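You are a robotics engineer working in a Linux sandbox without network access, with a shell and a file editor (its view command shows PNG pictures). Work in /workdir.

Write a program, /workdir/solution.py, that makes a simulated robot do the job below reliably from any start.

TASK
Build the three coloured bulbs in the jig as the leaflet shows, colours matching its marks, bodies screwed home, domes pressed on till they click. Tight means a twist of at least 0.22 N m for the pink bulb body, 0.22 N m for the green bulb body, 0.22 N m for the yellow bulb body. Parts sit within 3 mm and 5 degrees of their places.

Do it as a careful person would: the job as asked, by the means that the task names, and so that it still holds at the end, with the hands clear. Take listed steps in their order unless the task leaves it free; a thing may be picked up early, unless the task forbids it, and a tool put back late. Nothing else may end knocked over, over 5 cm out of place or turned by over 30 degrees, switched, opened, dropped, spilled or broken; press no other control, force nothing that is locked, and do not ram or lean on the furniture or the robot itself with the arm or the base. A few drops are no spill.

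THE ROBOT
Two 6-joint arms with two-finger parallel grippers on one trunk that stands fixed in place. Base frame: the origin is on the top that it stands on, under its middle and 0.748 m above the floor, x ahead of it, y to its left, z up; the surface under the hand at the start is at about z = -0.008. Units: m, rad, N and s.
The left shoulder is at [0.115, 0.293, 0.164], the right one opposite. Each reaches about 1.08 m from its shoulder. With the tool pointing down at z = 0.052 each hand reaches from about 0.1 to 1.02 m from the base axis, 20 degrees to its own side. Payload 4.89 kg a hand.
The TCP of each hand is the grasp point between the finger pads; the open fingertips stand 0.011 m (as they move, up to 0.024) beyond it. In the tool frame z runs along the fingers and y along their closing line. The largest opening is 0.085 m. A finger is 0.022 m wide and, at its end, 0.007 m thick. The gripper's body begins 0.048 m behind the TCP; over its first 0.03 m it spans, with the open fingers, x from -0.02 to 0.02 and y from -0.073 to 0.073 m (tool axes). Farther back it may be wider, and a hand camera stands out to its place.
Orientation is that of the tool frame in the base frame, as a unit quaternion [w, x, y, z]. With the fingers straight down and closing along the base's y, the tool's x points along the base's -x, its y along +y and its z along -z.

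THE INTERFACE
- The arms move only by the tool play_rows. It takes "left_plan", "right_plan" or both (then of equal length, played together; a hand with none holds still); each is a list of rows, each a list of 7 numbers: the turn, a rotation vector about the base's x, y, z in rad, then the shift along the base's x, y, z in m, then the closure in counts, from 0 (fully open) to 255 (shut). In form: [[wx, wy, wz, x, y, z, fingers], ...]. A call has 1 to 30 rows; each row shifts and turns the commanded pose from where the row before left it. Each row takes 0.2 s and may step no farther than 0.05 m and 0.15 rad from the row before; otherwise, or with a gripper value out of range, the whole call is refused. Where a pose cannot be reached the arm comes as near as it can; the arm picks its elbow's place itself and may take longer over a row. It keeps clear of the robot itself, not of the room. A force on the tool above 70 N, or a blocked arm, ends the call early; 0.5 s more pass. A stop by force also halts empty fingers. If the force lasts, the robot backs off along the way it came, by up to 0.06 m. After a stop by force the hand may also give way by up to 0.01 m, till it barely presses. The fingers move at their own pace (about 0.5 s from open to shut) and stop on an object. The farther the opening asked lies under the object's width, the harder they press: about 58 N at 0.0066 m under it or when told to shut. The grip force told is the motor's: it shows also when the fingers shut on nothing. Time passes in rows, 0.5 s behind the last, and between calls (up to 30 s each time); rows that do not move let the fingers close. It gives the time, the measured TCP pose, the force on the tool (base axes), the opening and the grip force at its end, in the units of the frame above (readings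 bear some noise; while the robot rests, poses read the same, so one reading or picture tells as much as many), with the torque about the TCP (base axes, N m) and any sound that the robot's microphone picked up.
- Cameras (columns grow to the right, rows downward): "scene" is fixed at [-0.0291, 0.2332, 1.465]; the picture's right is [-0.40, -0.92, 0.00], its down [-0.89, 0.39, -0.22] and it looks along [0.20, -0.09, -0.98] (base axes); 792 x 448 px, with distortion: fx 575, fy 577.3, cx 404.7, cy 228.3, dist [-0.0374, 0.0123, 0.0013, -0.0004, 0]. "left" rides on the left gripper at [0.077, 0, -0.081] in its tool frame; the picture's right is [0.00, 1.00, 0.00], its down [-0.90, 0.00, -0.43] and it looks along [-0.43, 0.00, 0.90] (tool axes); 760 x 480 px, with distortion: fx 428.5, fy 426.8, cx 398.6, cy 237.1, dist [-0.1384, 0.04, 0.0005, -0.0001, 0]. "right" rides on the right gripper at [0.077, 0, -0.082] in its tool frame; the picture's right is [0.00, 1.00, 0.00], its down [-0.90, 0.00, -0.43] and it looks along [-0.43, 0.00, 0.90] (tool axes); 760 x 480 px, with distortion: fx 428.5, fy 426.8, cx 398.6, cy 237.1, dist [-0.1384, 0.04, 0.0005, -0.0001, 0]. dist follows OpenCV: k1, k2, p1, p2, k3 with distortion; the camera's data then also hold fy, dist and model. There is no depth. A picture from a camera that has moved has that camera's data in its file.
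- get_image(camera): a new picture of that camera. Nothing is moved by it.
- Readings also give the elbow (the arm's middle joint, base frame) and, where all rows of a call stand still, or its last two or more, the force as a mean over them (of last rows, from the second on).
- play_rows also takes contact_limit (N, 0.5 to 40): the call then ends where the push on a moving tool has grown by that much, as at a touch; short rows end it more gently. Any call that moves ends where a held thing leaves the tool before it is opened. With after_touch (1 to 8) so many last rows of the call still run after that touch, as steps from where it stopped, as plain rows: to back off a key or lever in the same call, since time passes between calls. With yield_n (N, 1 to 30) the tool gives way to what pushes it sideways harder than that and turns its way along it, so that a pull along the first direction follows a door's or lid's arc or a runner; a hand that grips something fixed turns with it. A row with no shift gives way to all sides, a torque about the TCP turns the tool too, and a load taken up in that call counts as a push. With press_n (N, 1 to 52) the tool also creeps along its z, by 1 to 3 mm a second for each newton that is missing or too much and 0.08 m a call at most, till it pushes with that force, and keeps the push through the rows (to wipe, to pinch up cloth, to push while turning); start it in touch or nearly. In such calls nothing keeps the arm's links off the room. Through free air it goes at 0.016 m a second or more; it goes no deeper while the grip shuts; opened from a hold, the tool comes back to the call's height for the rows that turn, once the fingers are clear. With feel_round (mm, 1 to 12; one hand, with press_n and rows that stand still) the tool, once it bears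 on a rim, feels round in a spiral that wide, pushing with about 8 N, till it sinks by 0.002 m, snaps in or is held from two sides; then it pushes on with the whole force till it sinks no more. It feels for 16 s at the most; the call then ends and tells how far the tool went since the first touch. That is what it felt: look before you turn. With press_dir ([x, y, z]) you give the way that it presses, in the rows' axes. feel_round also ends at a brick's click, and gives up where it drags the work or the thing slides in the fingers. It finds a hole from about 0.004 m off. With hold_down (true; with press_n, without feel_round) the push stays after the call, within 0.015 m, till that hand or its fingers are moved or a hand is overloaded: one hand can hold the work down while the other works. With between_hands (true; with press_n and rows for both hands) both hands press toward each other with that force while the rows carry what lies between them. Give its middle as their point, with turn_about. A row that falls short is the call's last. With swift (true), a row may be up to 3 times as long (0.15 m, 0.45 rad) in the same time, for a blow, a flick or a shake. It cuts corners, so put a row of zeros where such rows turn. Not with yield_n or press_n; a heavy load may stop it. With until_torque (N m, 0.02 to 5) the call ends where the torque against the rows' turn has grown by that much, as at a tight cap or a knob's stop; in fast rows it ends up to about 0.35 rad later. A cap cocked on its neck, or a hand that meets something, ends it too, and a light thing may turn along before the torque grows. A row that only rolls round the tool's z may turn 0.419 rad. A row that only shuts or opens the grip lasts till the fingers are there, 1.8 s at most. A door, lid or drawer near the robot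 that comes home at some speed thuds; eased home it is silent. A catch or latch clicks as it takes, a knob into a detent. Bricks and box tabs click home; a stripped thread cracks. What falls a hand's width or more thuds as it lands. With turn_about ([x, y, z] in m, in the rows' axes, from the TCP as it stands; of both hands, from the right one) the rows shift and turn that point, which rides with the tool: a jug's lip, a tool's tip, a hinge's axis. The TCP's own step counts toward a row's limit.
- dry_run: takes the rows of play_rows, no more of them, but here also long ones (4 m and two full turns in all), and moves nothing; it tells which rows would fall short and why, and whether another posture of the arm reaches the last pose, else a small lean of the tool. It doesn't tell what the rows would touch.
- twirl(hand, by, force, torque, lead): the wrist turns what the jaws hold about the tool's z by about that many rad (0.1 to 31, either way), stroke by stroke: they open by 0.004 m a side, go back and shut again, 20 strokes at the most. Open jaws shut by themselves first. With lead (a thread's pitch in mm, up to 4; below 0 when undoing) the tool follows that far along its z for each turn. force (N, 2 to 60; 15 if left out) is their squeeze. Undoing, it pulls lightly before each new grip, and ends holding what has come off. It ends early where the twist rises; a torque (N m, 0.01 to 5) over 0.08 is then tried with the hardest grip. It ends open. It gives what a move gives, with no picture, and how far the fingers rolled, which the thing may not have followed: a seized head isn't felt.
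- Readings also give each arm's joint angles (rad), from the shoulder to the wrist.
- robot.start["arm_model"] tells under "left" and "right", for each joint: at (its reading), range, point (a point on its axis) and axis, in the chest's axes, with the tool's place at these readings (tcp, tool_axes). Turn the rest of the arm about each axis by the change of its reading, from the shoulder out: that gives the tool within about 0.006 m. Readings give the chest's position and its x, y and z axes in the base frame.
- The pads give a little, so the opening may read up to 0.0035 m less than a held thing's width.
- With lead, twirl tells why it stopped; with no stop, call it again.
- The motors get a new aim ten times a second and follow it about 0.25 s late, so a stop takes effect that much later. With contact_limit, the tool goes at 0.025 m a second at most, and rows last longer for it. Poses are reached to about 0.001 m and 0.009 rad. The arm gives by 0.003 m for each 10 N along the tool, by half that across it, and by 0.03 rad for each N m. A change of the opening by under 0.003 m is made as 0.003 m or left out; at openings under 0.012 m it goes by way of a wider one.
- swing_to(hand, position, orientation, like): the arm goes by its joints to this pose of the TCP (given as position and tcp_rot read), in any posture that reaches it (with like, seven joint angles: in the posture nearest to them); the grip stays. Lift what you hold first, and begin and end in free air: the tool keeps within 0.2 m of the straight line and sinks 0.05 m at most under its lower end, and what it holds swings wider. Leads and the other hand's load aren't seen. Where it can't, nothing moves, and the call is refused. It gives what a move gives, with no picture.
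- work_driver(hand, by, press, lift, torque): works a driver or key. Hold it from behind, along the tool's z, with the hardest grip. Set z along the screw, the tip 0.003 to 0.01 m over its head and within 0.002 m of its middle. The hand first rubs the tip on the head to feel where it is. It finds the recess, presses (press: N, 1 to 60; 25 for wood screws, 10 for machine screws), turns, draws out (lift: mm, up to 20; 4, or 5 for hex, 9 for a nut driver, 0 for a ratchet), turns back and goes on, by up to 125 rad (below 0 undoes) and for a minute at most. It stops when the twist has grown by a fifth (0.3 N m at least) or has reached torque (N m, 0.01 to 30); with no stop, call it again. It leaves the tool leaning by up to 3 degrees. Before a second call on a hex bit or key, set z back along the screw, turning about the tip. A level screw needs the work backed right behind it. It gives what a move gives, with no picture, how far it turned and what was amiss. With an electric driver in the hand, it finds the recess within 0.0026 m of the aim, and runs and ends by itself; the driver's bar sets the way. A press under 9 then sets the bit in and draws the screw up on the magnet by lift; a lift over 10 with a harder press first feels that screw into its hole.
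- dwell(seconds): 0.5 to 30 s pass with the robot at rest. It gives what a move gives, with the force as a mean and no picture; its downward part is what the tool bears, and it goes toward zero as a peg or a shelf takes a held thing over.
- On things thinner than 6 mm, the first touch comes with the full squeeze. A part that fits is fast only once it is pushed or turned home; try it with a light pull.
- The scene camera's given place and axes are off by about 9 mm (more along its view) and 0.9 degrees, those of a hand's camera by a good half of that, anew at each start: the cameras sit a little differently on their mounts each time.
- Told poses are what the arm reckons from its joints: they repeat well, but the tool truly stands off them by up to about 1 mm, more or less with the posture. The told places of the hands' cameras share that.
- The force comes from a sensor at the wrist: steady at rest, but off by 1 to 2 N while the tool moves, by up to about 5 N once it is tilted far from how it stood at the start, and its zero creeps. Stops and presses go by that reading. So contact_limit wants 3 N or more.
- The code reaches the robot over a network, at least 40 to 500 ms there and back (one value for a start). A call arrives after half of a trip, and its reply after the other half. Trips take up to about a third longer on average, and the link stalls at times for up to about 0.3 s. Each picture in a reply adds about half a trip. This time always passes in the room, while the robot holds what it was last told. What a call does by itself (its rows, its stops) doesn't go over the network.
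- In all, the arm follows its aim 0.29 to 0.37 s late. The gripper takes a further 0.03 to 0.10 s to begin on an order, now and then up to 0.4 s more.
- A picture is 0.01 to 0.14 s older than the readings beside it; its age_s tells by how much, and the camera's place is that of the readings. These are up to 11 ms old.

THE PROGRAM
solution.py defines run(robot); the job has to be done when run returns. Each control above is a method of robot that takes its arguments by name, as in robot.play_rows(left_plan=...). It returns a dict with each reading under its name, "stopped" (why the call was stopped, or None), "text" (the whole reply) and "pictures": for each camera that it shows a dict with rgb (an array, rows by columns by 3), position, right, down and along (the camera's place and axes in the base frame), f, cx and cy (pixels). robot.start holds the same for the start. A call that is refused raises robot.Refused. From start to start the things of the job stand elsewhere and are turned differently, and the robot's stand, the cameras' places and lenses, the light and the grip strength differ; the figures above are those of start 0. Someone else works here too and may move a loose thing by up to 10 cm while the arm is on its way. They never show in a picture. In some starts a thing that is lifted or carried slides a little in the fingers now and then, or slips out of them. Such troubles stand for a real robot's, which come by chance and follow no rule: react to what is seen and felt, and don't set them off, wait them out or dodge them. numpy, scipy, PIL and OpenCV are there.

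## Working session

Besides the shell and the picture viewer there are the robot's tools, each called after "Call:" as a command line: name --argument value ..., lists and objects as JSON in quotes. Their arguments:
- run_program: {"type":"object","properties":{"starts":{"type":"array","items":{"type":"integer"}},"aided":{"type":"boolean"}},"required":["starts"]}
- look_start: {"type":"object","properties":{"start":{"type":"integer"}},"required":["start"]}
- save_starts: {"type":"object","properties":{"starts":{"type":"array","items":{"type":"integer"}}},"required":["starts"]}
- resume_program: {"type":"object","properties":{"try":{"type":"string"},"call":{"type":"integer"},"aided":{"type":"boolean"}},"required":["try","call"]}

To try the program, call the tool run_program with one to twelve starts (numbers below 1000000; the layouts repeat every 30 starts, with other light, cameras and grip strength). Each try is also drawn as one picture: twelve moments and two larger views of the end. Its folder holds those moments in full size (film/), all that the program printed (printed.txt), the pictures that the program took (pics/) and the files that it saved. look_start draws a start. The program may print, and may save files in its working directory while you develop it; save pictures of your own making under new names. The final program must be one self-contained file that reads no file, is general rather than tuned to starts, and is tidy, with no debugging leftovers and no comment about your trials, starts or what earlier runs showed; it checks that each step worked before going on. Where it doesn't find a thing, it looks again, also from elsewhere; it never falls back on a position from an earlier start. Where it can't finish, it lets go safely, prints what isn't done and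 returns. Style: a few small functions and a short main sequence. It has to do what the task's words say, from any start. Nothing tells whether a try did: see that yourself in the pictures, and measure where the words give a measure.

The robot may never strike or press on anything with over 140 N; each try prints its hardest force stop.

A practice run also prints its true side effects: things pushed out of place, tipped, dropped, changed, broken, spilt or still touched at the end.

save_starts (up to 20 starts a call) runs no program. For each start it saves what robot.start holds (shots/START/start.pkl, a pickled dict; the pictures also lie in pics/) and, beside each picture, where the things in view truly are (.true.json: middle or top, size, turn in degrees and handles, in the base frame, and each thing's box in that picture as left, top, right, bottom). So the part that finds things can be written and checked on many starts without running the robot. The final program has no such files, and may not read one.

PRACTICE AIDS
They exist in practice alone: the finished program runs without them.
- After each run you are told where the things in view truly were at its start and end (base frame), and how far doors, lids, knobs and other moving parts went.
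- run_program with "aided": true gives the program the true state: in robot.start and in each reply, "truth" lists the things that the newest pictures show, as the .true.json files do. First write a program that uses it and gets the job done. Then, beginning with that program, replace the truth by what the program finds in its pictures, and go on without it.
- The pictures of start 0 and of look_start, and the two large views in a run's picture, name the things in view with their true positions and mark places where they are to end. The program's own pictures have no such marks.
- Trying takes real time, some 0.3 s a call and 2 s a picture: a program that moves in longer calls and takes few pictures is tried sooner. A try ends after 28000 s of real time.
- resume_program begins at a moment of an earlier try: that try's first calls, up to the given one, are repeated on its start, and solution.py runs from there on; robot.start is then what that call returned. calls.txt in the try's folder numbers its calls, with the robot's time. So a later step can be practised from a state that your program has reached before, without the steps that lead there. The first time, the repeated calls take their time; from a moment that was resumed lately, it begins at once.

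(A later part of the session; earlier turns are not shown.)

```bash
cd /workdir && cat src/30_view.py src/35_match.py src/40_fixtures.py
```

```text
# ---------------------------------------------------------------- pictures

HUES = {"pink": (332, 21, 0.3), "green": (132, 42, 0.27), "yellow": (48, 13, 0.5), "blue": (226, 24, 0.36), "wood": (24, 24, 0.22)}
FINISHES = (*HUES, "mark", "white", "pale", "dull", "dark")
SHADES, SHADE_STEP = (120, 27, 20), np.float32([3, 0.03, 0.08])


def ramp(value, middle, width):
    return np.clip((value - middle) / width + 0.5, 0, 1)


def balanced(rgb):
    """The picture scaled so that the grey table top reads 1 in each channel."""
    pixels = rgb[:300:6, ::6].reshape(-1, 3) + 1.0
    grey = np.median(pixels[np.ptp(pixels, axis=1) < 0.3 * pixels.max(1)], 0)
    for _ in range(3):
        ratio = np.log(pixels / grey)
        plain = (np.ptp(ratio, axis=1) < 0.15) & (pixels.mean(1) < 175)
        grey = np.median(pixels[plain], 0) if plain.any() else grey
    return ((rgb + 1.0) / grey).astype(np.float32)


def shades_of(image):
    """Each pixel's hue, saturation and value as one number."""
    hsv = cv2.cvtColor(cv2.GaussianBlur(image, (0, 0), 0.7), cv2.COLOR_RGB2HSV)
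    steps = np.minimum(hsv / SHADE_STEP, np.array(SHADES) - 1).astype(np.uint8)
    return np.ravel_multi_index(cv2.split(steps), SHADES).astype(np.uint16)


@cache
def finish_table():
    """How well each shade fits each finish, from 0 to 1."""
    hue, saturation, value = ((np.indices(SHADES).reshape(3, -1).T + 0.5) * SHADE_STEP).T
    saturation = saturation * ramp(value, 0.25, 0.3)
    hues = [ramp(abs((hue - middle + 180) % 360 - 180), span, -8) * ramp(saturation, least, 0.12)
            for middle, span, least in HUES.values()]
    dull, bright = ramp(saturation, 0.33, -0.12), ramp(value, 1.35, 0.4)
    return np.stack([*hues, np.max(hues[:3], 0), dull * bright, dull * ramp(value, 0.7, 0.4), dull, 1 - bright], -1)


@cache
def sight_lines(width, height, f, fy, cx, cy, dist):
    """Directions in the camera's frame through every second pixel of every second row."""
    pixels = np.dstack(np.meshgrid(np.arange(0.5, width, 2), np.arange(0.5, height, 2)))
    flat = cv2.undistortPoints(pixels.reshape(-1, 1, 2), np.array([[f, 0, cx], [0, fy, cy], [0, 0, 1]]), np.array(dist))
    return unit(np.insert(flat.reshape(pixels.shape), 2, 1, axis=2))


class View:
    """A picture from a hand's camera."""

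    def __init__(self, hand, picture):
        self.hand, self.lens = hand, {key: picture[key] for key in ("f", "fy", "cx", "cy")}
        self.lens["dist"] = tuple(map(float, picture["dist"]))
        axes = Rotation.from_matrix(np.transpose([picture["right"], picture["down"], picture["along"]])).as_matrix()
        self.told = pose_of(picture["position"], axes)
        arms = [arm.balls(arm.pose[None], arm.opening) for arm in (hand, hand.other)]
        self.robot_balls = np.vstack([MAST_BALLS, *(np.c_[centres[0], radii][:-9] for centres, radii in arms)])
        image = balanced(picture["rgb"])
        self.size = np.array(image.shape[1::-1])
        self.lines, self.shades = sight_lines(*self.size, **self.lens), shades_of(image)
        tones = np.log(cv2.GaussianBlur(image, (0, 0), 0.8) + 1)
        self.tones = (2000 * tones - 1300 * tones.mean(-1, keepdims=True)).astype(np.int16)
        self.mount()

    def at_height(self, lines, height):
        """Where sight lines meet that height, and at which depth."""
        rays = lines @ self.pose[:3, :3].T
        lengths = (height - self.pose[2, 3]) / np.minimum(rays[..., 2], -0.05)
        return self.pose[:3, 3] + lengths[..., None] * rays, lengths * lines[..., 2]

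    def mount(self):
        """Take over what is known of the camera's true seat, and note how far each pixel sees past the robot."""
        self.pose = self.told @ moved(np.eye(4), self.hand.camera_error)
        points, depths = self.at_height(self.lines, 0)
        on_foot = np.maximum(abs(points[..., 0] - HUB[0]), abs(abs(points[..., 1]) + HUB[1])) < FOOT_PLATE / 2
        free = np.where(on_foot, depths, 30)
        balls = zip(to_local(self.pose, self.robot_balls[:, :3]), self.robot_balls[:, 3] + 0.001)
        for centre, radius in sorted(balls, key=lambda ball: -ball[0][2]):
            if centre[2] > 0 and centre @ centre > radius ** 2:
                free[self.lines @ centre > np.sqrt(centre @ centre - radius ** 2)] = centre[2] - radius / 2
        self.free_mm = cv2.resize(np.int16(1000 * free), self.size.tolist(), interpolation=cv2.INTER_NEAREST)

    def project(self, points, pose=None):
        local = to_local(self.pose if pose is None else pose, points)
        flat = local[..., :2] / np.maximum(local[..., 2:], 0.01)
        k1, k2, p1, p2, _ = self.lens["dist"]
        square = np.minimum(flat[..., :1] ** 2 + flat[..., 1:] ** 2, 4)
        bent = flat * (1 + square * (k1 + k2 * square) + 2 * (flat @ [[p2], [p1]])) + square * [p2, p1]
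        return bent * [self.lens["f"], self.lens["fy"]] + [self.lens["cx"], self.lens["cy"]]

    def locate(self, points):
        """Row and column of each point, and whether it is in sight."""
        pixels = self.project(points) + 0.5
        inside = np.clip(pixels, 3, self.size - 4)
        column, row = inside[..., 0].astype(int), inside[..., 1].astype(int)
        depth = (points - self.pose[:3, 3]) @ self.pose[:3, 2]
        return row, column, (inside == pixels).all(-1) & (1000 * depth < self.free_mm[row, column])

    def edges(self, points, directions, reach):
        """For model edges: the picture's best edge within so many pixels, its normal, its offset and its strength."""
        pixels = self.project(points)
        normals = unit((self.project(points + 1e-4 * directions) - pixels)[:, ::-1] * [1, -1])
        offsets = np.arange(-reach - 1, reach + 1.1, 0.5)
        grid = (pixels[:, None] + offsets[:, None] * normals[:, None]).astype(np.float32)
        tones = cv2.remap(self.tones, grid, None, cv2.INTER_LINEAR, borderMode=cv2.BORDER_REPLICATE) / 1000
        slope = np.linalg.norm(tones[:, 2:] - tones[:, :-2], axis=-1)
        before, here, after = slope[:, :-2], slope[:, 1:-1], slope[:, 2:]
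        strength = here * (here > before) * (here >= after)
        best = np.arange(len(points)), (strength / (1 + 2 * (offsets[2:-2] / reach) ** 2)).argmax(1)
        offset = (offsets[2:-2] + np.clip(0.25 * (after - before) / (abs(2 * here - before - after) + 1e-9), -0.25, 0.25))[best]
        return pixels + offset[:, None] * normals, normals, offset, ramp(strength[best], 0.03, 0.03)

    def patches(self, finish, height):
        """Middles of the patches with that finish, taken to lie at that height."""
        mask = np.uint8(finish_table()[:, FINISHES.index(finish)] > 0.5)[self.shades]
        _, _, stats, middles = cv2.connectedComponentsWithStats(mask)
        columns, rows = np.int32(np.nan_to_num(middles).T / 2)
        points, depths = self.at_height(self.lines[rows, columns], height)
        areas = stats[:, 4] * (depths / self.lens["f"]) ** 2
        return points[(areas > 7e-5) & (areas < 0.006) & (stats[:, 4] > 25)]


# ---------------------------------------------------------------- matching shapes to pictures

TELLING = {"pale": 0.25, "dull": 0.1}
# How far a fit may turn and shift a thing.
FREE = np.array([0.2, 0.2, 0.2, 0.01, 0.01, 0.01])
UPRIGHT = np.array([1e-5, 1e-5, 1e-5, 0.01, 0.01, 0.003])
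ON_TABLE = np.array([1e-5, 1e-5, 1e-5, 0.005, 0.005, 1e-5])
GRIPPED = np.array([0.005, 0.01, 1e-5, 0.002, 0.001, 0.0005])
SLIDING = np.array([0.04, 0.2, 0.04, 0.006, 0.002, 0.006])


def pattern(spots):
    """Arrays of place, normal, finish and weight from a list of such spots."""
    places, normals, finishes, weights = zip(*spots)
    return np.array(places), np.array(normals), np.array([*map(FINISHES.index, finishes)]), np.array(weights) / sum(weights)


@cache
def part_pattern(kind, colour):
    spots = []
    for a, b, normal, (_, _, finish) in zip(kind.corners, kind.corners[1:], kind.normals, kind.outline):
        area = (a[0] + b[0]) * np.linalg.norm(b - a) * TELLING.get(finish, 1)
        count = int(30 * area / kind.radius ** 2)
        for i in range(count if normal[0] > -0.1 else 0):
            spots.append((swept(a + (b - a) * (i + 0.5) / count, 2.4 * i), swept(normal, 2.4 * i), finish.replace("own", colour), 1))
    return pattern(spots)


def agreement(spots, poses, views):
    """For each pose, the share of the pattern that the views show with the right finish."""
    places, normals, finishes, weights = spots
    places, normals = to_world(poses, places), normals @ np.swapaxes(poses[..., :3, :3], -1, -2)
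    right, total = np.zeros(poses.shape[:-2]), 0.02 * max(len(views), 1) ** 0.5
    for view in views:
        row, column, seen = view.locate(places)
        weight = weights * seen * np.maximum(np.einsum("...i,...i", unit(view.pose[:3, 3] - places), normals), 0)
        right = right + (weight * finish_table()[view.shades[row, column], finishes]).sum(-1)
        total = total + weight.sum(-1)
    return right / total


def climb(rate, guesses, spread, rounds=8):
    """The best-rated row that is found by scattering ever closer round the best guesses."""
    rng = np.random.default_rng(0)
    for i in range(rounds):
        ratings = np.concatenate([rate(guesses[first:first + 1000]) for first in range(0, len(guesses), 1000)])
        best = guesses[np.argsort(-ratings)[:10]]
        guesses = np.vstack([best, np.repeat(best, 7, 0) + rng.normal(size=(70, len(spread))) * spread * 0.7 ** i])
    return best[0]


def sightings(thing, views, reach, others=()):
    """For each view: points of the thing's edges in its own frame, where the view shows them, and weighted normals."""
    for view in views:
        points, directions = thing.contour(view, others)
        if len(points):
            pixels, normals, _, strength = view.edges(points, directions, reach)
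            yield view, to_local(thing.pose, points), pixels, normals * strength[:, None]


def adjusted(misses, guess, spread, scale):
    """One robust least-squares step on misses in pixels, for unknowns that should lie within the spread of zero."""
    base = misses(guess)
    slopes = np.transpose([(misses(guess + 1e-3 * step) - base) * 1e3 for step in np.diag(spread)])
    step = np.zeros(len(guess))
    for _ in range(6):
        weighted = slopes.T / (1 + ((base + slopes @ step) / scale) ** 2) / (3 * scale) ** 2
        step = -np.linalg.solve(weighted @ slopes + np.eye(len(guess)), weighted @ base + guess / spread)
    return guess + step * spread


def fitted(thing, views, spread, others=(), axes=np.eye(3), reaches=(6, 4, 2.5, 2)):
    """The thing with its edges laid on those in the views; the spread tells how far it may turn and shift along the axes."""
    def pose(change):
        return moved(thing.pose, (change.reshape(2, 3) @ axes.T).ravel())

    def misses(change):
        return np.concatenate([[0], *(((view.project(to_world(pose(change), points)) - pixels) * normals).sum(1)
                                      for view, points, pixels, normals in seen)])
    found, change = replace(thing), np.zeros(6)
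    for reach in reaches:
        seen = list(sightings(found, views, reach, others))
        change = adjusted(misses, change, np.array(spread), reach / 3)
        found.pose = pose(change)
    found.score = support(found, views, others)
    return found


def best_of(things):
    return max(things, key=lambda thing: thing.score)


def support(thing, views, others=(), strictness=1.0):
    """The share of the thing's edges that the views show."""
    hits, count = 0, 10
    for view in views:
        points, directions = thing.contour(view, others)
        if len(points):
            leeway = (0.8 + 0.12 / np.linalg.norm(thing.middle - view.pose[:3, 3])) / strictness
            _, _, offset, strength = view.edges(points, directions, 3)
            hits, count = hits + strength @ ramp(abs(offset), leeway, -1), count + len(points)
    return hits / count


def shows(thing, finish, views):
    """The share of the thing's faces with that finish that have it in the views."""
    places, normals, finishes, weights = part_pattern(thing.kind, thing.colour)
    return agreement((places, normals, finishes, 10 * weights * (finishes == FINISHES.index(finish))), thing.pose, views)


def resting(kind, rows, table):
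    """Poses from rows of the middle's x and y, the gap to the table, and the axis's lean and heading."""
    x, y, gap, tilt, heading = np.moveaxis(rows, -1, 0)
    radii, heights = kind.corners.T
    low = (np.multiply.outer(np.cos(tilt), heights - kind.height / 2) - np.multiply.outer(abs(np.sin(tilt)), radii)).min(-1)
    middle = np.stack([x, y, table + np.clip(gap, 0, 0.045) - low], -1)
    return pose_of(middle, turn("z", heading) @ turn("y", tilt)) @ pose_of(-UP * kind.height / 2)


def oddness(thing, table):
    """How much speaks against the thing's pose: most parts stand upright on the table, and few lean on something."""
    return np.interp(lean(thing.pose), (0, 0.02, 0.6, 0.9), (0, 0.12, 0.12, 0.04)) + min(9 * abs(thing.hull()[:, 2].min() - table), 0.18)


def part_near(kind, colour, point, views, table):
    """The best account that the views give of such a part lying about there."""
    around = point + 0.02 * np.vstack([np.eye(3), -np.eye(3)])
    views = sorted((view for view in views if view.locate(point)[2]),
                   key=lambda view: np.linalg.norm(view.pose[:3, 3] - point) - view.locate(around)[2].mean())[:5]
    spots, stereo, found = part_pattern(kind, colour), len(views) > 1, [Thing(kind, colour, pose_of(point))]
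    for tilt in kind.leans:
        lying = 0 < tilt < np.pi
        spread = np.array([0.006, 0.006, 0.004 * stereo, 0.15 * lying, 0.3])
        guesses = np.random.default_rng(0).normal(size=(170, 5)) * spread * [2, 2, 1, 1, 2]
        for heading in (0, 2.1, 4.2) if lying else (0,):
            best = climb(lambda rows: agreement(spots, resting(kind, rows, table), views), guesses + [*point[:2], 0, tilt, heading], spread)
            thing = Thing(kind, colour, resting(kind, best, table))
            if agreement(spots, thing.pose, views) > 0.35:
                thing = fitted(thing, views, (FREE if tilt else UPRIGHT) * [1, 1, 1, 1, 1, max(stereo, 0.1)])
                thing.score *= min(1, 0.2 + 1.6 * shows(thing, colour or kind.finish, views))
                found.append(thing)
    return max(found, key=lambda thing: thing.score - oddness(thing, table))


def overlap(a, b):
    return min(distance_to(solid, inner.middle) for outer, inner in ((a, b), (b, a)) for solid in outer.solids()) < 0.004


def find_parts(kind, colour, count, views, table, possible):
    """Up to so many parts of a kind and colour that the views show at possible places."""
    finishes = {colour or kind.finish, kind.finish or colour}
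    seeds = [Thing(kind, colour, pose_of([x, y, table])) for finish in sorted(finishes) for view in views
             for x, y, _ in view.patches(finish, table + 0.6 * kind.height)]
    seeds = [seed for seed in seeds if possible(seed)]
    rating = agreement(part_pattern(kind, colour), np.reshape([seed.pose for seed in seeds], (-1, 4, 4)), views)
    found, tried = [], []
    for seed in (seeds[i] for i in np.argsort(-rating)):
        sure = [thing for thing in found if thing.score > 0.65]
        if len(sure) == count:
            break
        if not any(overlap(seed, thing) for thing in sure) and all(np.linalg.norm(seed.middle - old) > 0.02 for old in tried):
            tried.append(seed.middle)
            thing = part_near(kind, colour, seed.middle, views, table)
            if thing.score > 0.48 and possible(thing) and all(thing.score > old.score for old in found if overlap(thing, old)):
                found = [old for old in found if not overlap(thing, old)] + [thing]
    return sorted(found, key=lambda thing: -thing.score)[:count]


# ---------------------------------------------------------------- the jig, the rack and the leaflet

SOCKETS = [pose_of([0, y, 0]) for y in (0.1, 0, -0.1)]
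RINGS = [pose_of([0, y, 0]) for y in (0.08, 0, -0.08)]
MARK = np.array([(-0.0377, y, 0.0122) for y in (-0.014, -0.005, 0.005, 0.014)])
SLANT = turn("y", -1.08)
DRAWN_JIGS = ((0.046, 0.15), (0.046, 0.05), (0.058, -0.05), (0.06, -0.15), (0.072, -0.15))


def board_spots(half, height):
    """Wood just inside the edge of a board and none just outside."""
    border = [(x, y, x, 0) for x in (-1, 1) for y in np.linspace(-0.9, 0.9, 8)] + [(x, y, 0, y) for x in (-0.6, 0, 0.6) for y in (-1, 1)]
    return [((x * half[0] + out * dx, y * half[1] + out * dy, height), UP, finish, weight)
            for x, y, dx, dy in border for out, finish, weight in ((-0.006, "wood", 1), (0.01, "dull", 0.4))]


def mark_spots(socket, finish):
    return [(point, UP, finish, 1.5) for point in to_world(socket, MARK)]


JIG = (pattern(board_spots((0.044, 0.16), 0.012) + [spot for socket in SOCKETS for spot in mark_spots(socket, "mark")]),
       [(pose_of(), (0.044, 0.16, 0.012))] + [(socket, half) for socket in SOCKETS for half in ((0.029, 0.018), (0.02, 0.043))])
RACK = (pattern(board_spots((0.029, 0.12), 0.006) + [((0, y, 0.006), UP, "wood", 2) for y in (-0.11, -0.04, 0.04, 0.11)]),
        [(pose_of(), (0.029, 0.12, 0.006))] + [(ring, (0.018, 0.026)) for ring in RINGS])
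LEAFLET = (pattern([(SLANT @ [x, y, 0], SLANT[:, 2], "white", 1) for x in (0.008, 0.022, 0.11, 0.25) for y in np.linspace(-0.2, 0.2, 7)]
                   + [(SLANT @ [x, y + dy, 0], SLANT[:, 2], "wood", 1) for x, y in DRAWN_JIGS for dy in (-0.038, -0.014, 0.014, 0.038)]
                   + [(SLANT @ [x, y, 0], UP, "dark", 1) for x in (0.01, 0.05, 0.1, 0.15) for y in (-0.225, 0.225)]
                   + [((x, y, 0), UP, "dark", 0.7) for x in (-0.012, -0.04) for y in np.linspace(-0.2, 0.2, 7)]),
           [(pose_of(SLANT @ [0.15, 0, -0.08], turn("y", -1.14)), (0.175, 0.23, 0.093))])


def find_fixture(fixture, views, table, where=lambda points: True, step=0.015):
    """Pose of a fixture whose front faces the robot, and how well the views agree with it."""
    def poses(rows):
        return pose_of(rows * [1, 1, 0] + UP * table, turn("z", rows[..., 2]))
    guesses = np.mgrid[0.1:0.8:step, -0.5:0.5:1.5 * step, -1.2:1.21:10 * step].reshape(3, -1).T
    guesses = guesses[where(guesses * [1, 1, 0])].reshape(-1, 3)
    best = poses(climb(lambda rows: agreement(fixture[0], poses(rows), views), guesses, [0.012, 0.02, 0.1], 12))
    return best, agreement(fixture[0], best, views)


def find_rack(views, jig):
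    """The rack's pose: roughly by its board, then exactly by its rings."""
    def by_jig(points):
        return abs(distance_to((jig, JIG[1][0][1]), points) - 0.09) < 0.06
    rack, _ = find_fixture(RACK, views, jig[2, 3], by_jig, 0.012)
    rings = [fitted(Thing(RING, "", rack @ ring), views, ON_TABLE, reaches=(10, 8, 5, 3, 2)).pose[:3, 3] for ring in RINGS]
    x, y, _ = rings[0] - rings[-1]
    return pose_of(np.mean(rings, 0), turn("z", np.arctan2(-x, y)))


def mark_colour(socket, views):
    return max(COLOURS, key=lambda colour: agreement(pattern(mark_spots(socket, colour)), np.eye(4), views))


def calibrate(hand, views, jig):
    """Find the true seat of the hand's camera together with the jig's pose, from views of the jig from many sides."""
    def misses(x):
        pose, mount = moved(jig, x[6:]), moved(np.eye(4), x[:6])
        return np.concatenate([((view.project(to_world(pose @ socket, points), view.told @ mount) - pixels) * normals).sum(1)
                               for socket, (view, points, pixels, normals) in seen])
    spread, x = np.array([0.02, 0.02, 0.02, 0.01, 0.01, 0.01, 1e-5, 1e-5, 0.05, 0.02, 0.02, 0.02]), np.zeros(12)
    shown = [find_fixture(JIG, [view], jig[2, 3], lambda p: np.linalg.norm(p - jig[:3, 3], axis=1) < 0.035)[0] for view in views]
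    for reach in (10, 8, 5, 3, 2, 2):
        seen = [(socket, sighting) for view, pose in zip(views, shown) for socket in SOCKETS
                for sighting in sightings(Thing(SOCKET, "", pose @ socket), [view], reach)]
        x = adjusted(misses, x, spread, reach / 3)
        hand.camera_error, shown = x[:6], [moved(jig, x[6:])] * len(views)
        for view in views:
            view.mount()
    if np.median(abs(misses(x))) > 0.7:
        raise Trouble(f"the {hand.side} camera does not show the jig clearly")
    return shown[0]
```

```bash
cd /workdir && cat src/50_hand.py src/60_bench.py
```

```text
# ---------------------------------------------------------------- moving a hand

WIDE = 0.085
PARKED = np.array([-2.75, -0.35, 1.95, 1.6, np.pi / 2, 0])


class Trouble(Exception):
    """A step did not work."""


def gap(centres, radii, other_centres, other_radii):
    apart = np.linalg.norm(centres[:, :, None] - other_centres[:, None], axis=-1)
    return (apart - radii[:, None] - other_radii).min((1, 2))


def viewpoint(point, heading, distance, tilt):
    """Tool pose whose camera looks at the point, facing the heading; a tilt of 0.44 looks straight down."""
    rotation = turn("z", heading) @ turn("y", tilt) @ DOWNWARD
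    return pose_of(point - rotation @ (CAMERA_AT + CAMERA_ALONG * distance), rotation)


class Hand:
    def __init__(self, bench, side):
        self.bench, self.side = bench, side
        self.aim, self.free_moves = self.pose, 1
        self.closure = 0.0
        self.load = None            # the held thing, with its pose in the tool's frame
        self.grip = None            # by which it is held
        self.camera_error = np.zeros(6)

    def read(self, name):
        return np.array(self.bench.reading[f"{self.side}_{name}"])

    @property
    def pose(self):
        return pose_of(self.read("position"), Rotation.from_quat(np.roll(self.read("tcp_rot"), -1)).as_matrix())

    @property
    def opening(self):
        return float(self.read("opening"))

    @property
    def other(self):
        return next(hand for hand in self.bench.hands if hand is not self)

    def is_at(self, pose, leeway=0.006):
        return np.linalg.norm(self.pose[:3, 3] - pose[:3, 3]) < leeway

    def balls(self, poses, opening):
        centres, radii = arm_balls(self.side, joints_for(self.side, poses)[0])
        hand = hand_balls(opening)
        return np.concatenate([centres, to_world(poses, hand[:, :3])], 1), np.r_[radii, hand[:, 3]]

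    def clearance(self, poses, opening, load=None, ignore=(), other_at=None):
        """Room left round the arm, the hand and its load at each pose; below zero where the pose can't be taken."""
        room = np.full(len(poses), -1.0)
        usable = joints_for(self.side, poses)[1]
        if not usable.any():
            return room
        other_at = tool_pose(self.other.side, PARKED) if other_at is None else other_at
        centres, radii = self.balls(poses[usable], opening)
        gaps = [gap(centres[:, 25:], radii[25:], centres[:, :14], radii[:14]) - 0.02,
                *(gap(centres[:, part], radii[part], centres[:, 17:27], radii[17:27]) - 0.031 for part in (np.s_[32:-9], np.s_[-5:])),
                (gap(centres[:, 6:], radii[6:], *self.other.balls(other_at[None], self.other.opening)) - 0.012) / 2]
        centres, radii = centres[:, 6:], radii[6:] + 0.008 * (radii[6:] > 0.024)
        gaps.append(np.sign((centres[:, 8:, 2] - radii[8:]).min(1) - self.bench.table - self.bench.headroom))
        if load is not None:
            carried = to_world(poses[usable], load.hull())
            centres, radii = np.concatenate([centres, carried], 1), np.r_[radii, np.full(carried.shape[1], 0.002)]
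        gaps += [(distance_to(solid, centres) - radii).min(1) for solid in self.bench.solids(ignore)]
        room[usable] = np.min(gaps, 0)
        return room

    def look(self):
        return View(self, self.bench.robot.get_image(camera=self.side)["pictures"][self.side])

    def track_aim(self, goal, stopped):
        """Rows count from the commanded pose, which is not told: it is averaged from the poses measured in free air."""
        miss = change_between(goal, self.pose)
        held_back = not stopped and self.read("force") @ unit(miss[3:]) > 4.5
        upset = stopped or np.linalg.norm(miss * [0.1, 0.1, 0.1, 1, 1, 1]) > 0.0025
        self.free_moves = 0 if upset else min(self.free_moves + 1, 5)
        self.aim = goal if held_back else moved(goal, miss / max(self.free_moves, 1))

    def play(self, poses, **options):
        """Run through the poses, one a row. Returns False if the move was stopped early."""
        for first in range(0, len(poses), 30):
            part = [self.aim, *poses[first:first + 30]]
            rows = [[*map(float, change_between(a, b)), self.closure] for a, b in zip(part, part[1:])]
            stopped = self.bench.play_rows({f"{self.side}_plan": rows}, **options)
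            self.track_aim(part[-1], stopped)
            if self.load and "left the tool" in (stopped or ""):
                raise Trouble(f"the {self.load.name} slipped out of the {self.side} hand")
            if stopped:
                return False
        return True

    def line(self, pose, step):
        change = change_between(self.aim, pose)
        count = int(max(np.linalg.norm(change[:3]) / 0.14, np.linalg.norm(change[3:]) / step)) + 1
        return [moved(self.aim, change * (i + 1) / count) for i in range(count)]

    def slide(self, pose, step=0.02):
        self.arrive(self.line(pose, step))

    def feel(self, pose, step=0.004, limit=5):
        """Move slowly in a straight line. Returns True if the hand touched something on the way."""
        touched = not self.play(self.line(pose, step), contact_limit=limit)
        if not touched and not self.is_at(pose, 0.005 + limit / 2000):
            raise Trouble(f"the {self.side} hand does not reach there")
        return touched

    def arrive(self, poses):
        if not self.play([*poses, poses[-1], poses[-1]]) or not self.is_at(poses[-1]):
            raise Trouble(f"the {self.side} hand did not arrive: {self.bench.reading['stopped'] or 'it fell short'}")

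    def open_to(self, width):
        self.closure = float(np.clip(255 * (1 - width / WIDE), 0, 255))
        self.play([self.aim])

    def holds(self):
        return abs(self.opening - self.grip.width) < 0.005 and self.read("finger_force") > 2

    def is_laden(self):
        return self.load is not None and self.opening > 0.004 and self.read("finger_force") > 2

    def close_on(self, grip):
        self.grip = grip
        self.open_to(grip.width - grip.squeeze)
        self.play([self.aim] * 2)
        if not self.holds():
            raise Trouble(f"the {self.side} fingers did not close on the part")

    def travel(self, goal):
        self.arrive(Router(self, goal).way())

    def rise(self):
        if self.aim[2, 3] < 0.16:
            with suppress(Trouble):
                self.travel(raised(self.aim, 0.17 - self.aim[2, 3]))

    def park(self):
        rest = tool_pose(self.side, PARKED)
        if not self.is_at(rest, 0.02):
            self.rise()
            self.travel(rest)

    def look_from(self, poses):
        """Views from those of the poses that the hand can get to."""
        views = []
        for pose in poses:
            if self.clearance(pose[None], self.opening)[0] > 0.012:
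                self.other.park()
                with suppress(Trouble):
                    self.travel(pose)
                    views.append(self.look())
        return views


class Router:
    """Finds a way for a hand that is clear of everything known."""

    def __init__(self, hand, goal):
        self.hand, self.ends = hand, np.array([hand.aim, goal])
        self.tight = np.maximum(self.room(self.ends), -0.01) - 0.003

    def joints(self, poses):
        return joints_for(self.hand.side, np.array(poses))[0]

    def room(self, poses):
        return self.hand.clearance(poses, self.hand.opening, self.hand.load, other_at=self.hand.other.pose)

    def sweep(self, stops):
        """Poses, a row apart, that join the stops with the joints turning evenly and the height changing evenly."""
        joints, poses = self.joints(stops), []
        for a, b, start, end in zip(joints, joints[1:], stops, stops[1:]):
            rough = tool_pose(self.hand.side, np.linspace(a, b, 9))
            changes = np.array([change_between(p, q) for p, q in zip(rough, rough[1:])]).reshape(-1, 2, 3)
            count = int(8 * (np.linalg.norm(changes, axis=2) / [0.135, 0.036]).max()) + 2
            leg = tool_pose(self.hand.side, np.linspace(a, b, count))
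            leg[:, 2, 3] = np.linspace(start[2, 3], end[2, 3], count)
            poses += [*leg[1:], leg[-1]]
        return np.array(poses)

    def clear(self, stops, margin):
        """Whether the way keeps the margin; near its ends it may be as tight as they are."""
        if not joints_for(self.hand.side, np.array(stops[1:]))[1].all():
            return False
        poses = self.sweep(stops)
        poses = np.array([moved(a, change_between(a, b) * share) for a, b in zip([stops[0], *poses], poses) for share in (0.5, 1)])
        away = np.linalg.norm(poses[:, None, :3, 3] - self.ends[:, :3, 3], axis=2)
        needed = np.minimum(margin, (self.tight + 0.15 * np.maximum(away - 0.03, 0)).min(1))
        return all((self.room(poses[i::4]) >= needed[i::4]).all() for i in (1, 3, 0, 2))

    def plain_routes(self):
        """Lists of stops from here to the goal: low ones first, and with the arm folded where it swings far."""
        here, goal = self.ends
        start, end = self.joints(self.ends)
        folded = [tool_pose(self.hand.side, [joints[0], *PARKED[1:5], joints[5]]) for joints in np.linspace(start, end, 7)]
        detours = [[], [folded[3]], [folded[1], folded[5]]]
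        for detour in detours[::-1] if abs(end[0] - start[0]) > 2 else detours:
            yield [here, *detour, goal]
            for height in (0.08, 0.11, 0.14, 0.17, 0.21, 0.26, 0.33, 0.42):
                up, down = ([raised(pose, height - pose[2, 3])] if pose[2, 3] < height else [] for pose in self.ends)
                yield [here, *up, *detour, *down, goal]

    def winding_route(self):
        """Stops found by growing trees of clear moves from both ends until they meet."""
        rng, trees = np.random.default_rng(0), [[[end]] for end in self.ends]
        middle = (self.joints(self.ends).mean(0) + PARKED * [0, 1, 1, 1, 1, 0]) / [1, 2, 2, 2, 2, 1]
        for i in range(400):
            target, grown = middle + rng.normal(size=6) * [0.9, 0.4, 0.4, 0.5, 0.2, 1], []
            for tree, stride in zip(trees[::1 - 2 * (i % 2)], (0.5, np.inf)):
                towards = target - self.joints([stops[-1] for stops in tree])
                lengths = np.linalg.norm(towards * [1, 1, 1, 0.7, 0.5, 0.3], axis=1)
                near = lengths.argmin()
                target = target - towards[near] * max(0, 1 - stride / lengths[near])
                stops = tree[near] + [tool_pose(self.hand.side, target)]
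                if not self.clear(stops[-2:], 0.004):
                    break
                tree.append(stops)
                grown.append(stops)
            if len(grown) == 2:
                return trees[0][-1] + trees[1][-1][-2::-1]
        raise Trouble(f"the {self.hand.side} arm finds no clear way")

    def way(self):
        if self.tight[1] < -0.005:
            raise Trouble(f"the {self.hand.side} hand has no room there")
        plain = (stops for margin in (0.015, 0.004) for stops in self.plain_routes() if self.clear(stops, margin))
        return self.sweep(next(plain, None) or self.winding_route())


# ---------------------------------------------------------------- what stands where

STAGES = (BODY, DRIVER, SINK, DISC, DOME)
PARTS = [(kind, colour, 1) for kind in (DOME, DISC, BODY) for colour in COLOURS] + [(DRIVER, "", 3), (SINK, "", 3)]
# Looks for the right hand: x and y of the point looked at, and the heading. The left hand mirrors them.
SURVEY = [(0.4, -0.55, -1.05), (0.35, -0.5, 1.75), (0.5, -0.15, 3.14), (0.35, -0.1, 1.57), (0.43, -0.05, 0),
          (0.15, 0.1, 0.52), (0, 0.25, 0)]
OUTSKIRTS = [(-0.17, -0.62, -2.4), (0.08, -0.7, -1.57), (0.4, -0.7, -0.7), (0.7, -0.5, 0), (0.3, -0.4, 0), (0.05, -0.12, 1.57)]
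SECOND_SURVEY = [(x + 0.03, y + 0.1, heading + 0.4) for x, y, heading in OUTSKIRTS + SURVEY]
JIG_LOOKS = [(-1.57, 0.75), (-1.57, 0.05), (0, 0), (0, 0.85), (1.57, 0.75), (1.57, 0.05), (3.14, 0), (3.14, 0.8)]


def walls(depth):
    return [(pose_of([depth + 1, 0, 0]), (1, 2, 2))] + [(pose_of([0, y, 0]), (2, 1, 2)) for y in (-2.02, 2.02)]


class Bench:
    def __init__(self, robot):
        self.robot, self.reading, self.replies = robot, robot.start, []
        self.hands = [Hand(self, "left"), Hand(self, "right")]
        self.knocks = 0
        self.table = -0.005
        self.headroom = 0.12        # kept over the table while its things are unknown
        self.fixed = [(pose_of([0.72, 0, 0.1]), (0.19, 0.52, 0.175))] + walls(0.76)
        self.loose = []
        self.bulbs = {}             # by colour: the socket and the parts built on it

    def play_rows(self, plan, **options):
        """Run the rows if the arm can follow them all. Returns why they were stopped, if they were."""
        try:
            if "fall short" in self.robot.dry_run(**plan)["text"]:
                raise Trouble("the arm can't follow a move")
            self.reading = self.robot.play_rows(**plan, **options)
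        except self.robot.Refused as refusal:
            raise Trouble(f"a move was refused: {refusal}") from refusal
        self.replies.append(self.reading["text"])
        self.knocks += "passed its limit" in (self.reading["stopped"] or "") and "contact_limit" not in options
        return self.reading["stopped"]

    @property
    def middle(self):
        return np.mean([bulb[0].middle for bulb in self.bulbs.values()], 0)

    def things(self):
        return self.loose + [part for bulb in self.bulbs.values() for part in bulb[1:]]

    def around(self, thing):
        return [other for other in self.things() if other is not thing and np.linalg.norm(other.middle - thing.middle) < 0.12]

    def solids(self, ignore=()):
        return MAST + self.fixed + [solid for thing in self.things() if thing not in ignore for solid in thing.solids()]

    def survey(self, looks):
        return [view for hand in self.hands[::-1] for view in hand.look_from(
            MIRROR[hand.side] @ viewpoint(np.array([x, y, 0]), heading, 0.45, 0.3) @ MIRROR[hand.side] for x, y, heading in looks)]

    def look_round(self, point):
        """Views of a point from several sides."""
        views = []
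        for distance, tilt, headings in ((0.33, 0, (-2.4, -0.8, 0.8, 2.4)), (0.36, 0.7, (-1.6, 0, 1.6, 3.1)), (0.42, -0.2, (-1.6, 0, 1.6, 3.1))):
            for hand in sorted(self.hands, key=lambda hand: np.linalg.norm(hand.pose[:3, 3] - point)):
                if sum(view.locate(point)[2] for view in views) < 3:
                    views += hand.look_from(viewpoint(point, heading, distance, tilt) for heading in headings)
        return views

    def find_fixtures(self, views):
        jig, jig_score = find_fixture(JIG, views, self.table)
        beyond = (pose_of(jig[:3, 3] + [0.28, 0, 0]), (0.14, 0.25, 1))
        leaflet, leaflet_score = find_fixture(LEAFLET, views, self.table, lambda points: distance_to(beyond, points) < 0, 0.012)
        if min(jig_score, leaflet_score) < 0.55:
            raise Trouble("the jig or the leaflet is not to be seen")
        return leaflet, jig

    def note_fixtures(self, *poses):
        self.fixed = [(pose @ part, half) for pose, (_, solids) in zip(poses, (LEAFLET, JIG, RACK)) for part, half in solids]
        self.fixed += walls(poses[0][0, 3] + 0.2)

    def explore(self):
        """Find the fixtures, set both cameras right on the jig, and find the parts."""
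        for hand in self.hands:
            hand.slide(raised(hand.aim, 0.36 - hand.aim[2, 3]))
        views = self.survey(SURVEY)
        try:
            leaflet, jig = self.find_fixtures(views)
        except Trouble:
            views += self.survey(SECOND_SURVEY)
            leaflet, jig = self.find_fixtures(views)
        self.note_fixtures(leaflet, jig)
        for hand in self.hands:
            close = hand.look_from(jig @ viewpoint(UP * 0.02, heading, 0.29, tilt) for heading, tilt in JIG_LOOKS)
            jig = calibrate(hand, close + [view for view in views if view.hand is hand and view.locate(jig[:3, 3])[2]], jig)
            views += close
        for view in views:
            view.mount()
        self.table = leaflet[2, 3] = jig[2, 3]
        self.note_fixtures(leaflet, jig, find_rack([view for view in views if view.locate(jig[:3, 3])[2]], jig))
        self.bulbs = {mark_colour(jig @ socket, views): [Thing(SOCKET, "", jig @ socket)] for socket in SOCKETS}
        if len(self.bulbs) < len(SOCKETS):
            raise Trouble("the jig's marks can't be told apart")
        for looks in (OUTSKIRTS, SECOND_SURVEY):
            if self.notice(views, least=0.57):
                views += self.survey(looks)
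        self.notice(views)
        self.headroom = 0.001

    def possible(self, thing):
        x, y, z = thing.middle
        return (-0.15 < x < 0.9 and abs(y) < 0.9 and z > self.table and distance_to(self.fixed[0], thing.middle) > 0
                and not any(overlap(thing, other) for other in self.around(thing)))

    def missing(self, kind, colour, count):
        return count - sum(thing.kind is kind and thing.colour == colour for thing in self.things())

    def notice(self, views, least=0.0):
        """Add the missing parts that the views show at least so clearly. Returns how many are still missing."""
        for kind, colour, count in PARTS:
            if self.missing(kind, colour, count):
                found = find_parts(kind, colour, self.missing(kind, colour, count), views, self.table, self.possible)
                self.loose += [thing for thing in found if thing.score > least]
        for thing in self.loose:
            if lean(thing.pose) < 0.1:
                height = thing.pose[2, 3] if thing.pose[2, 3] > self.table + 0.0035 else self.table
                thing.pose = pose_of([*thing.middle[:2], height])
        return sum(self.missing(*part) for part in PARTS)

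    def seat(self, bulb, kind):
        """The pose of such a part when it is put on the bulb."""
        return pose_of([*bulb[:2][-1].pose[:2, 3], self.table + kind.seat])

    def notice_on_bulbs(self, lost, views):
        """Add the lost part if it lies on one of the bulbs."""
        found = []
        for bulb in self.bulbs.values():
            top = to_world(bulb[-1].pose, UP * bulb[-1].kind.height)
            found.append(part_near(lost.kind, lost.colour, top, views, top[2] - 0.02))
            if len(bulb) == STAGES.index(lost.kind) + 1:
                guesses = [replace(lost, pose=raised(self.seat(bulb, lost.kind), up)) for up in (-lost.kind.travel, 0.004, 0.012)]
                found += [fitted(guess, views, FREE / 2, self.around(guess), reaches=(12, 8, 5, 3, 2)) for guess in guesses]
        found = [thing for thing in found if thing.score > 0.55 and (not lost.colour or shows(thing, lost.colour, views) > 0.2)
                 and not any(other.kind is lost.kind and overlap(thing, other) for other in self.things())]
        self.loose += sorted(found, key=lambda thing: thing.score)[-1:]

    def search(self, lost, point):
        """Look for a lost part round a point, then all over the table."""
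        known, views = len(self.loose), self.look_round(point)
        self.notice(views)
        if len(self.loose) == known:
            views += self.look_round(self.middle + UP * 0.04)
            self.notice_on_bulbs(lost, views)
        for looks in (SURVEY, OUTSKIRTS):
            if len(self.loose) == known:
                views += self.survey(looks)
                self.notice(views)
```

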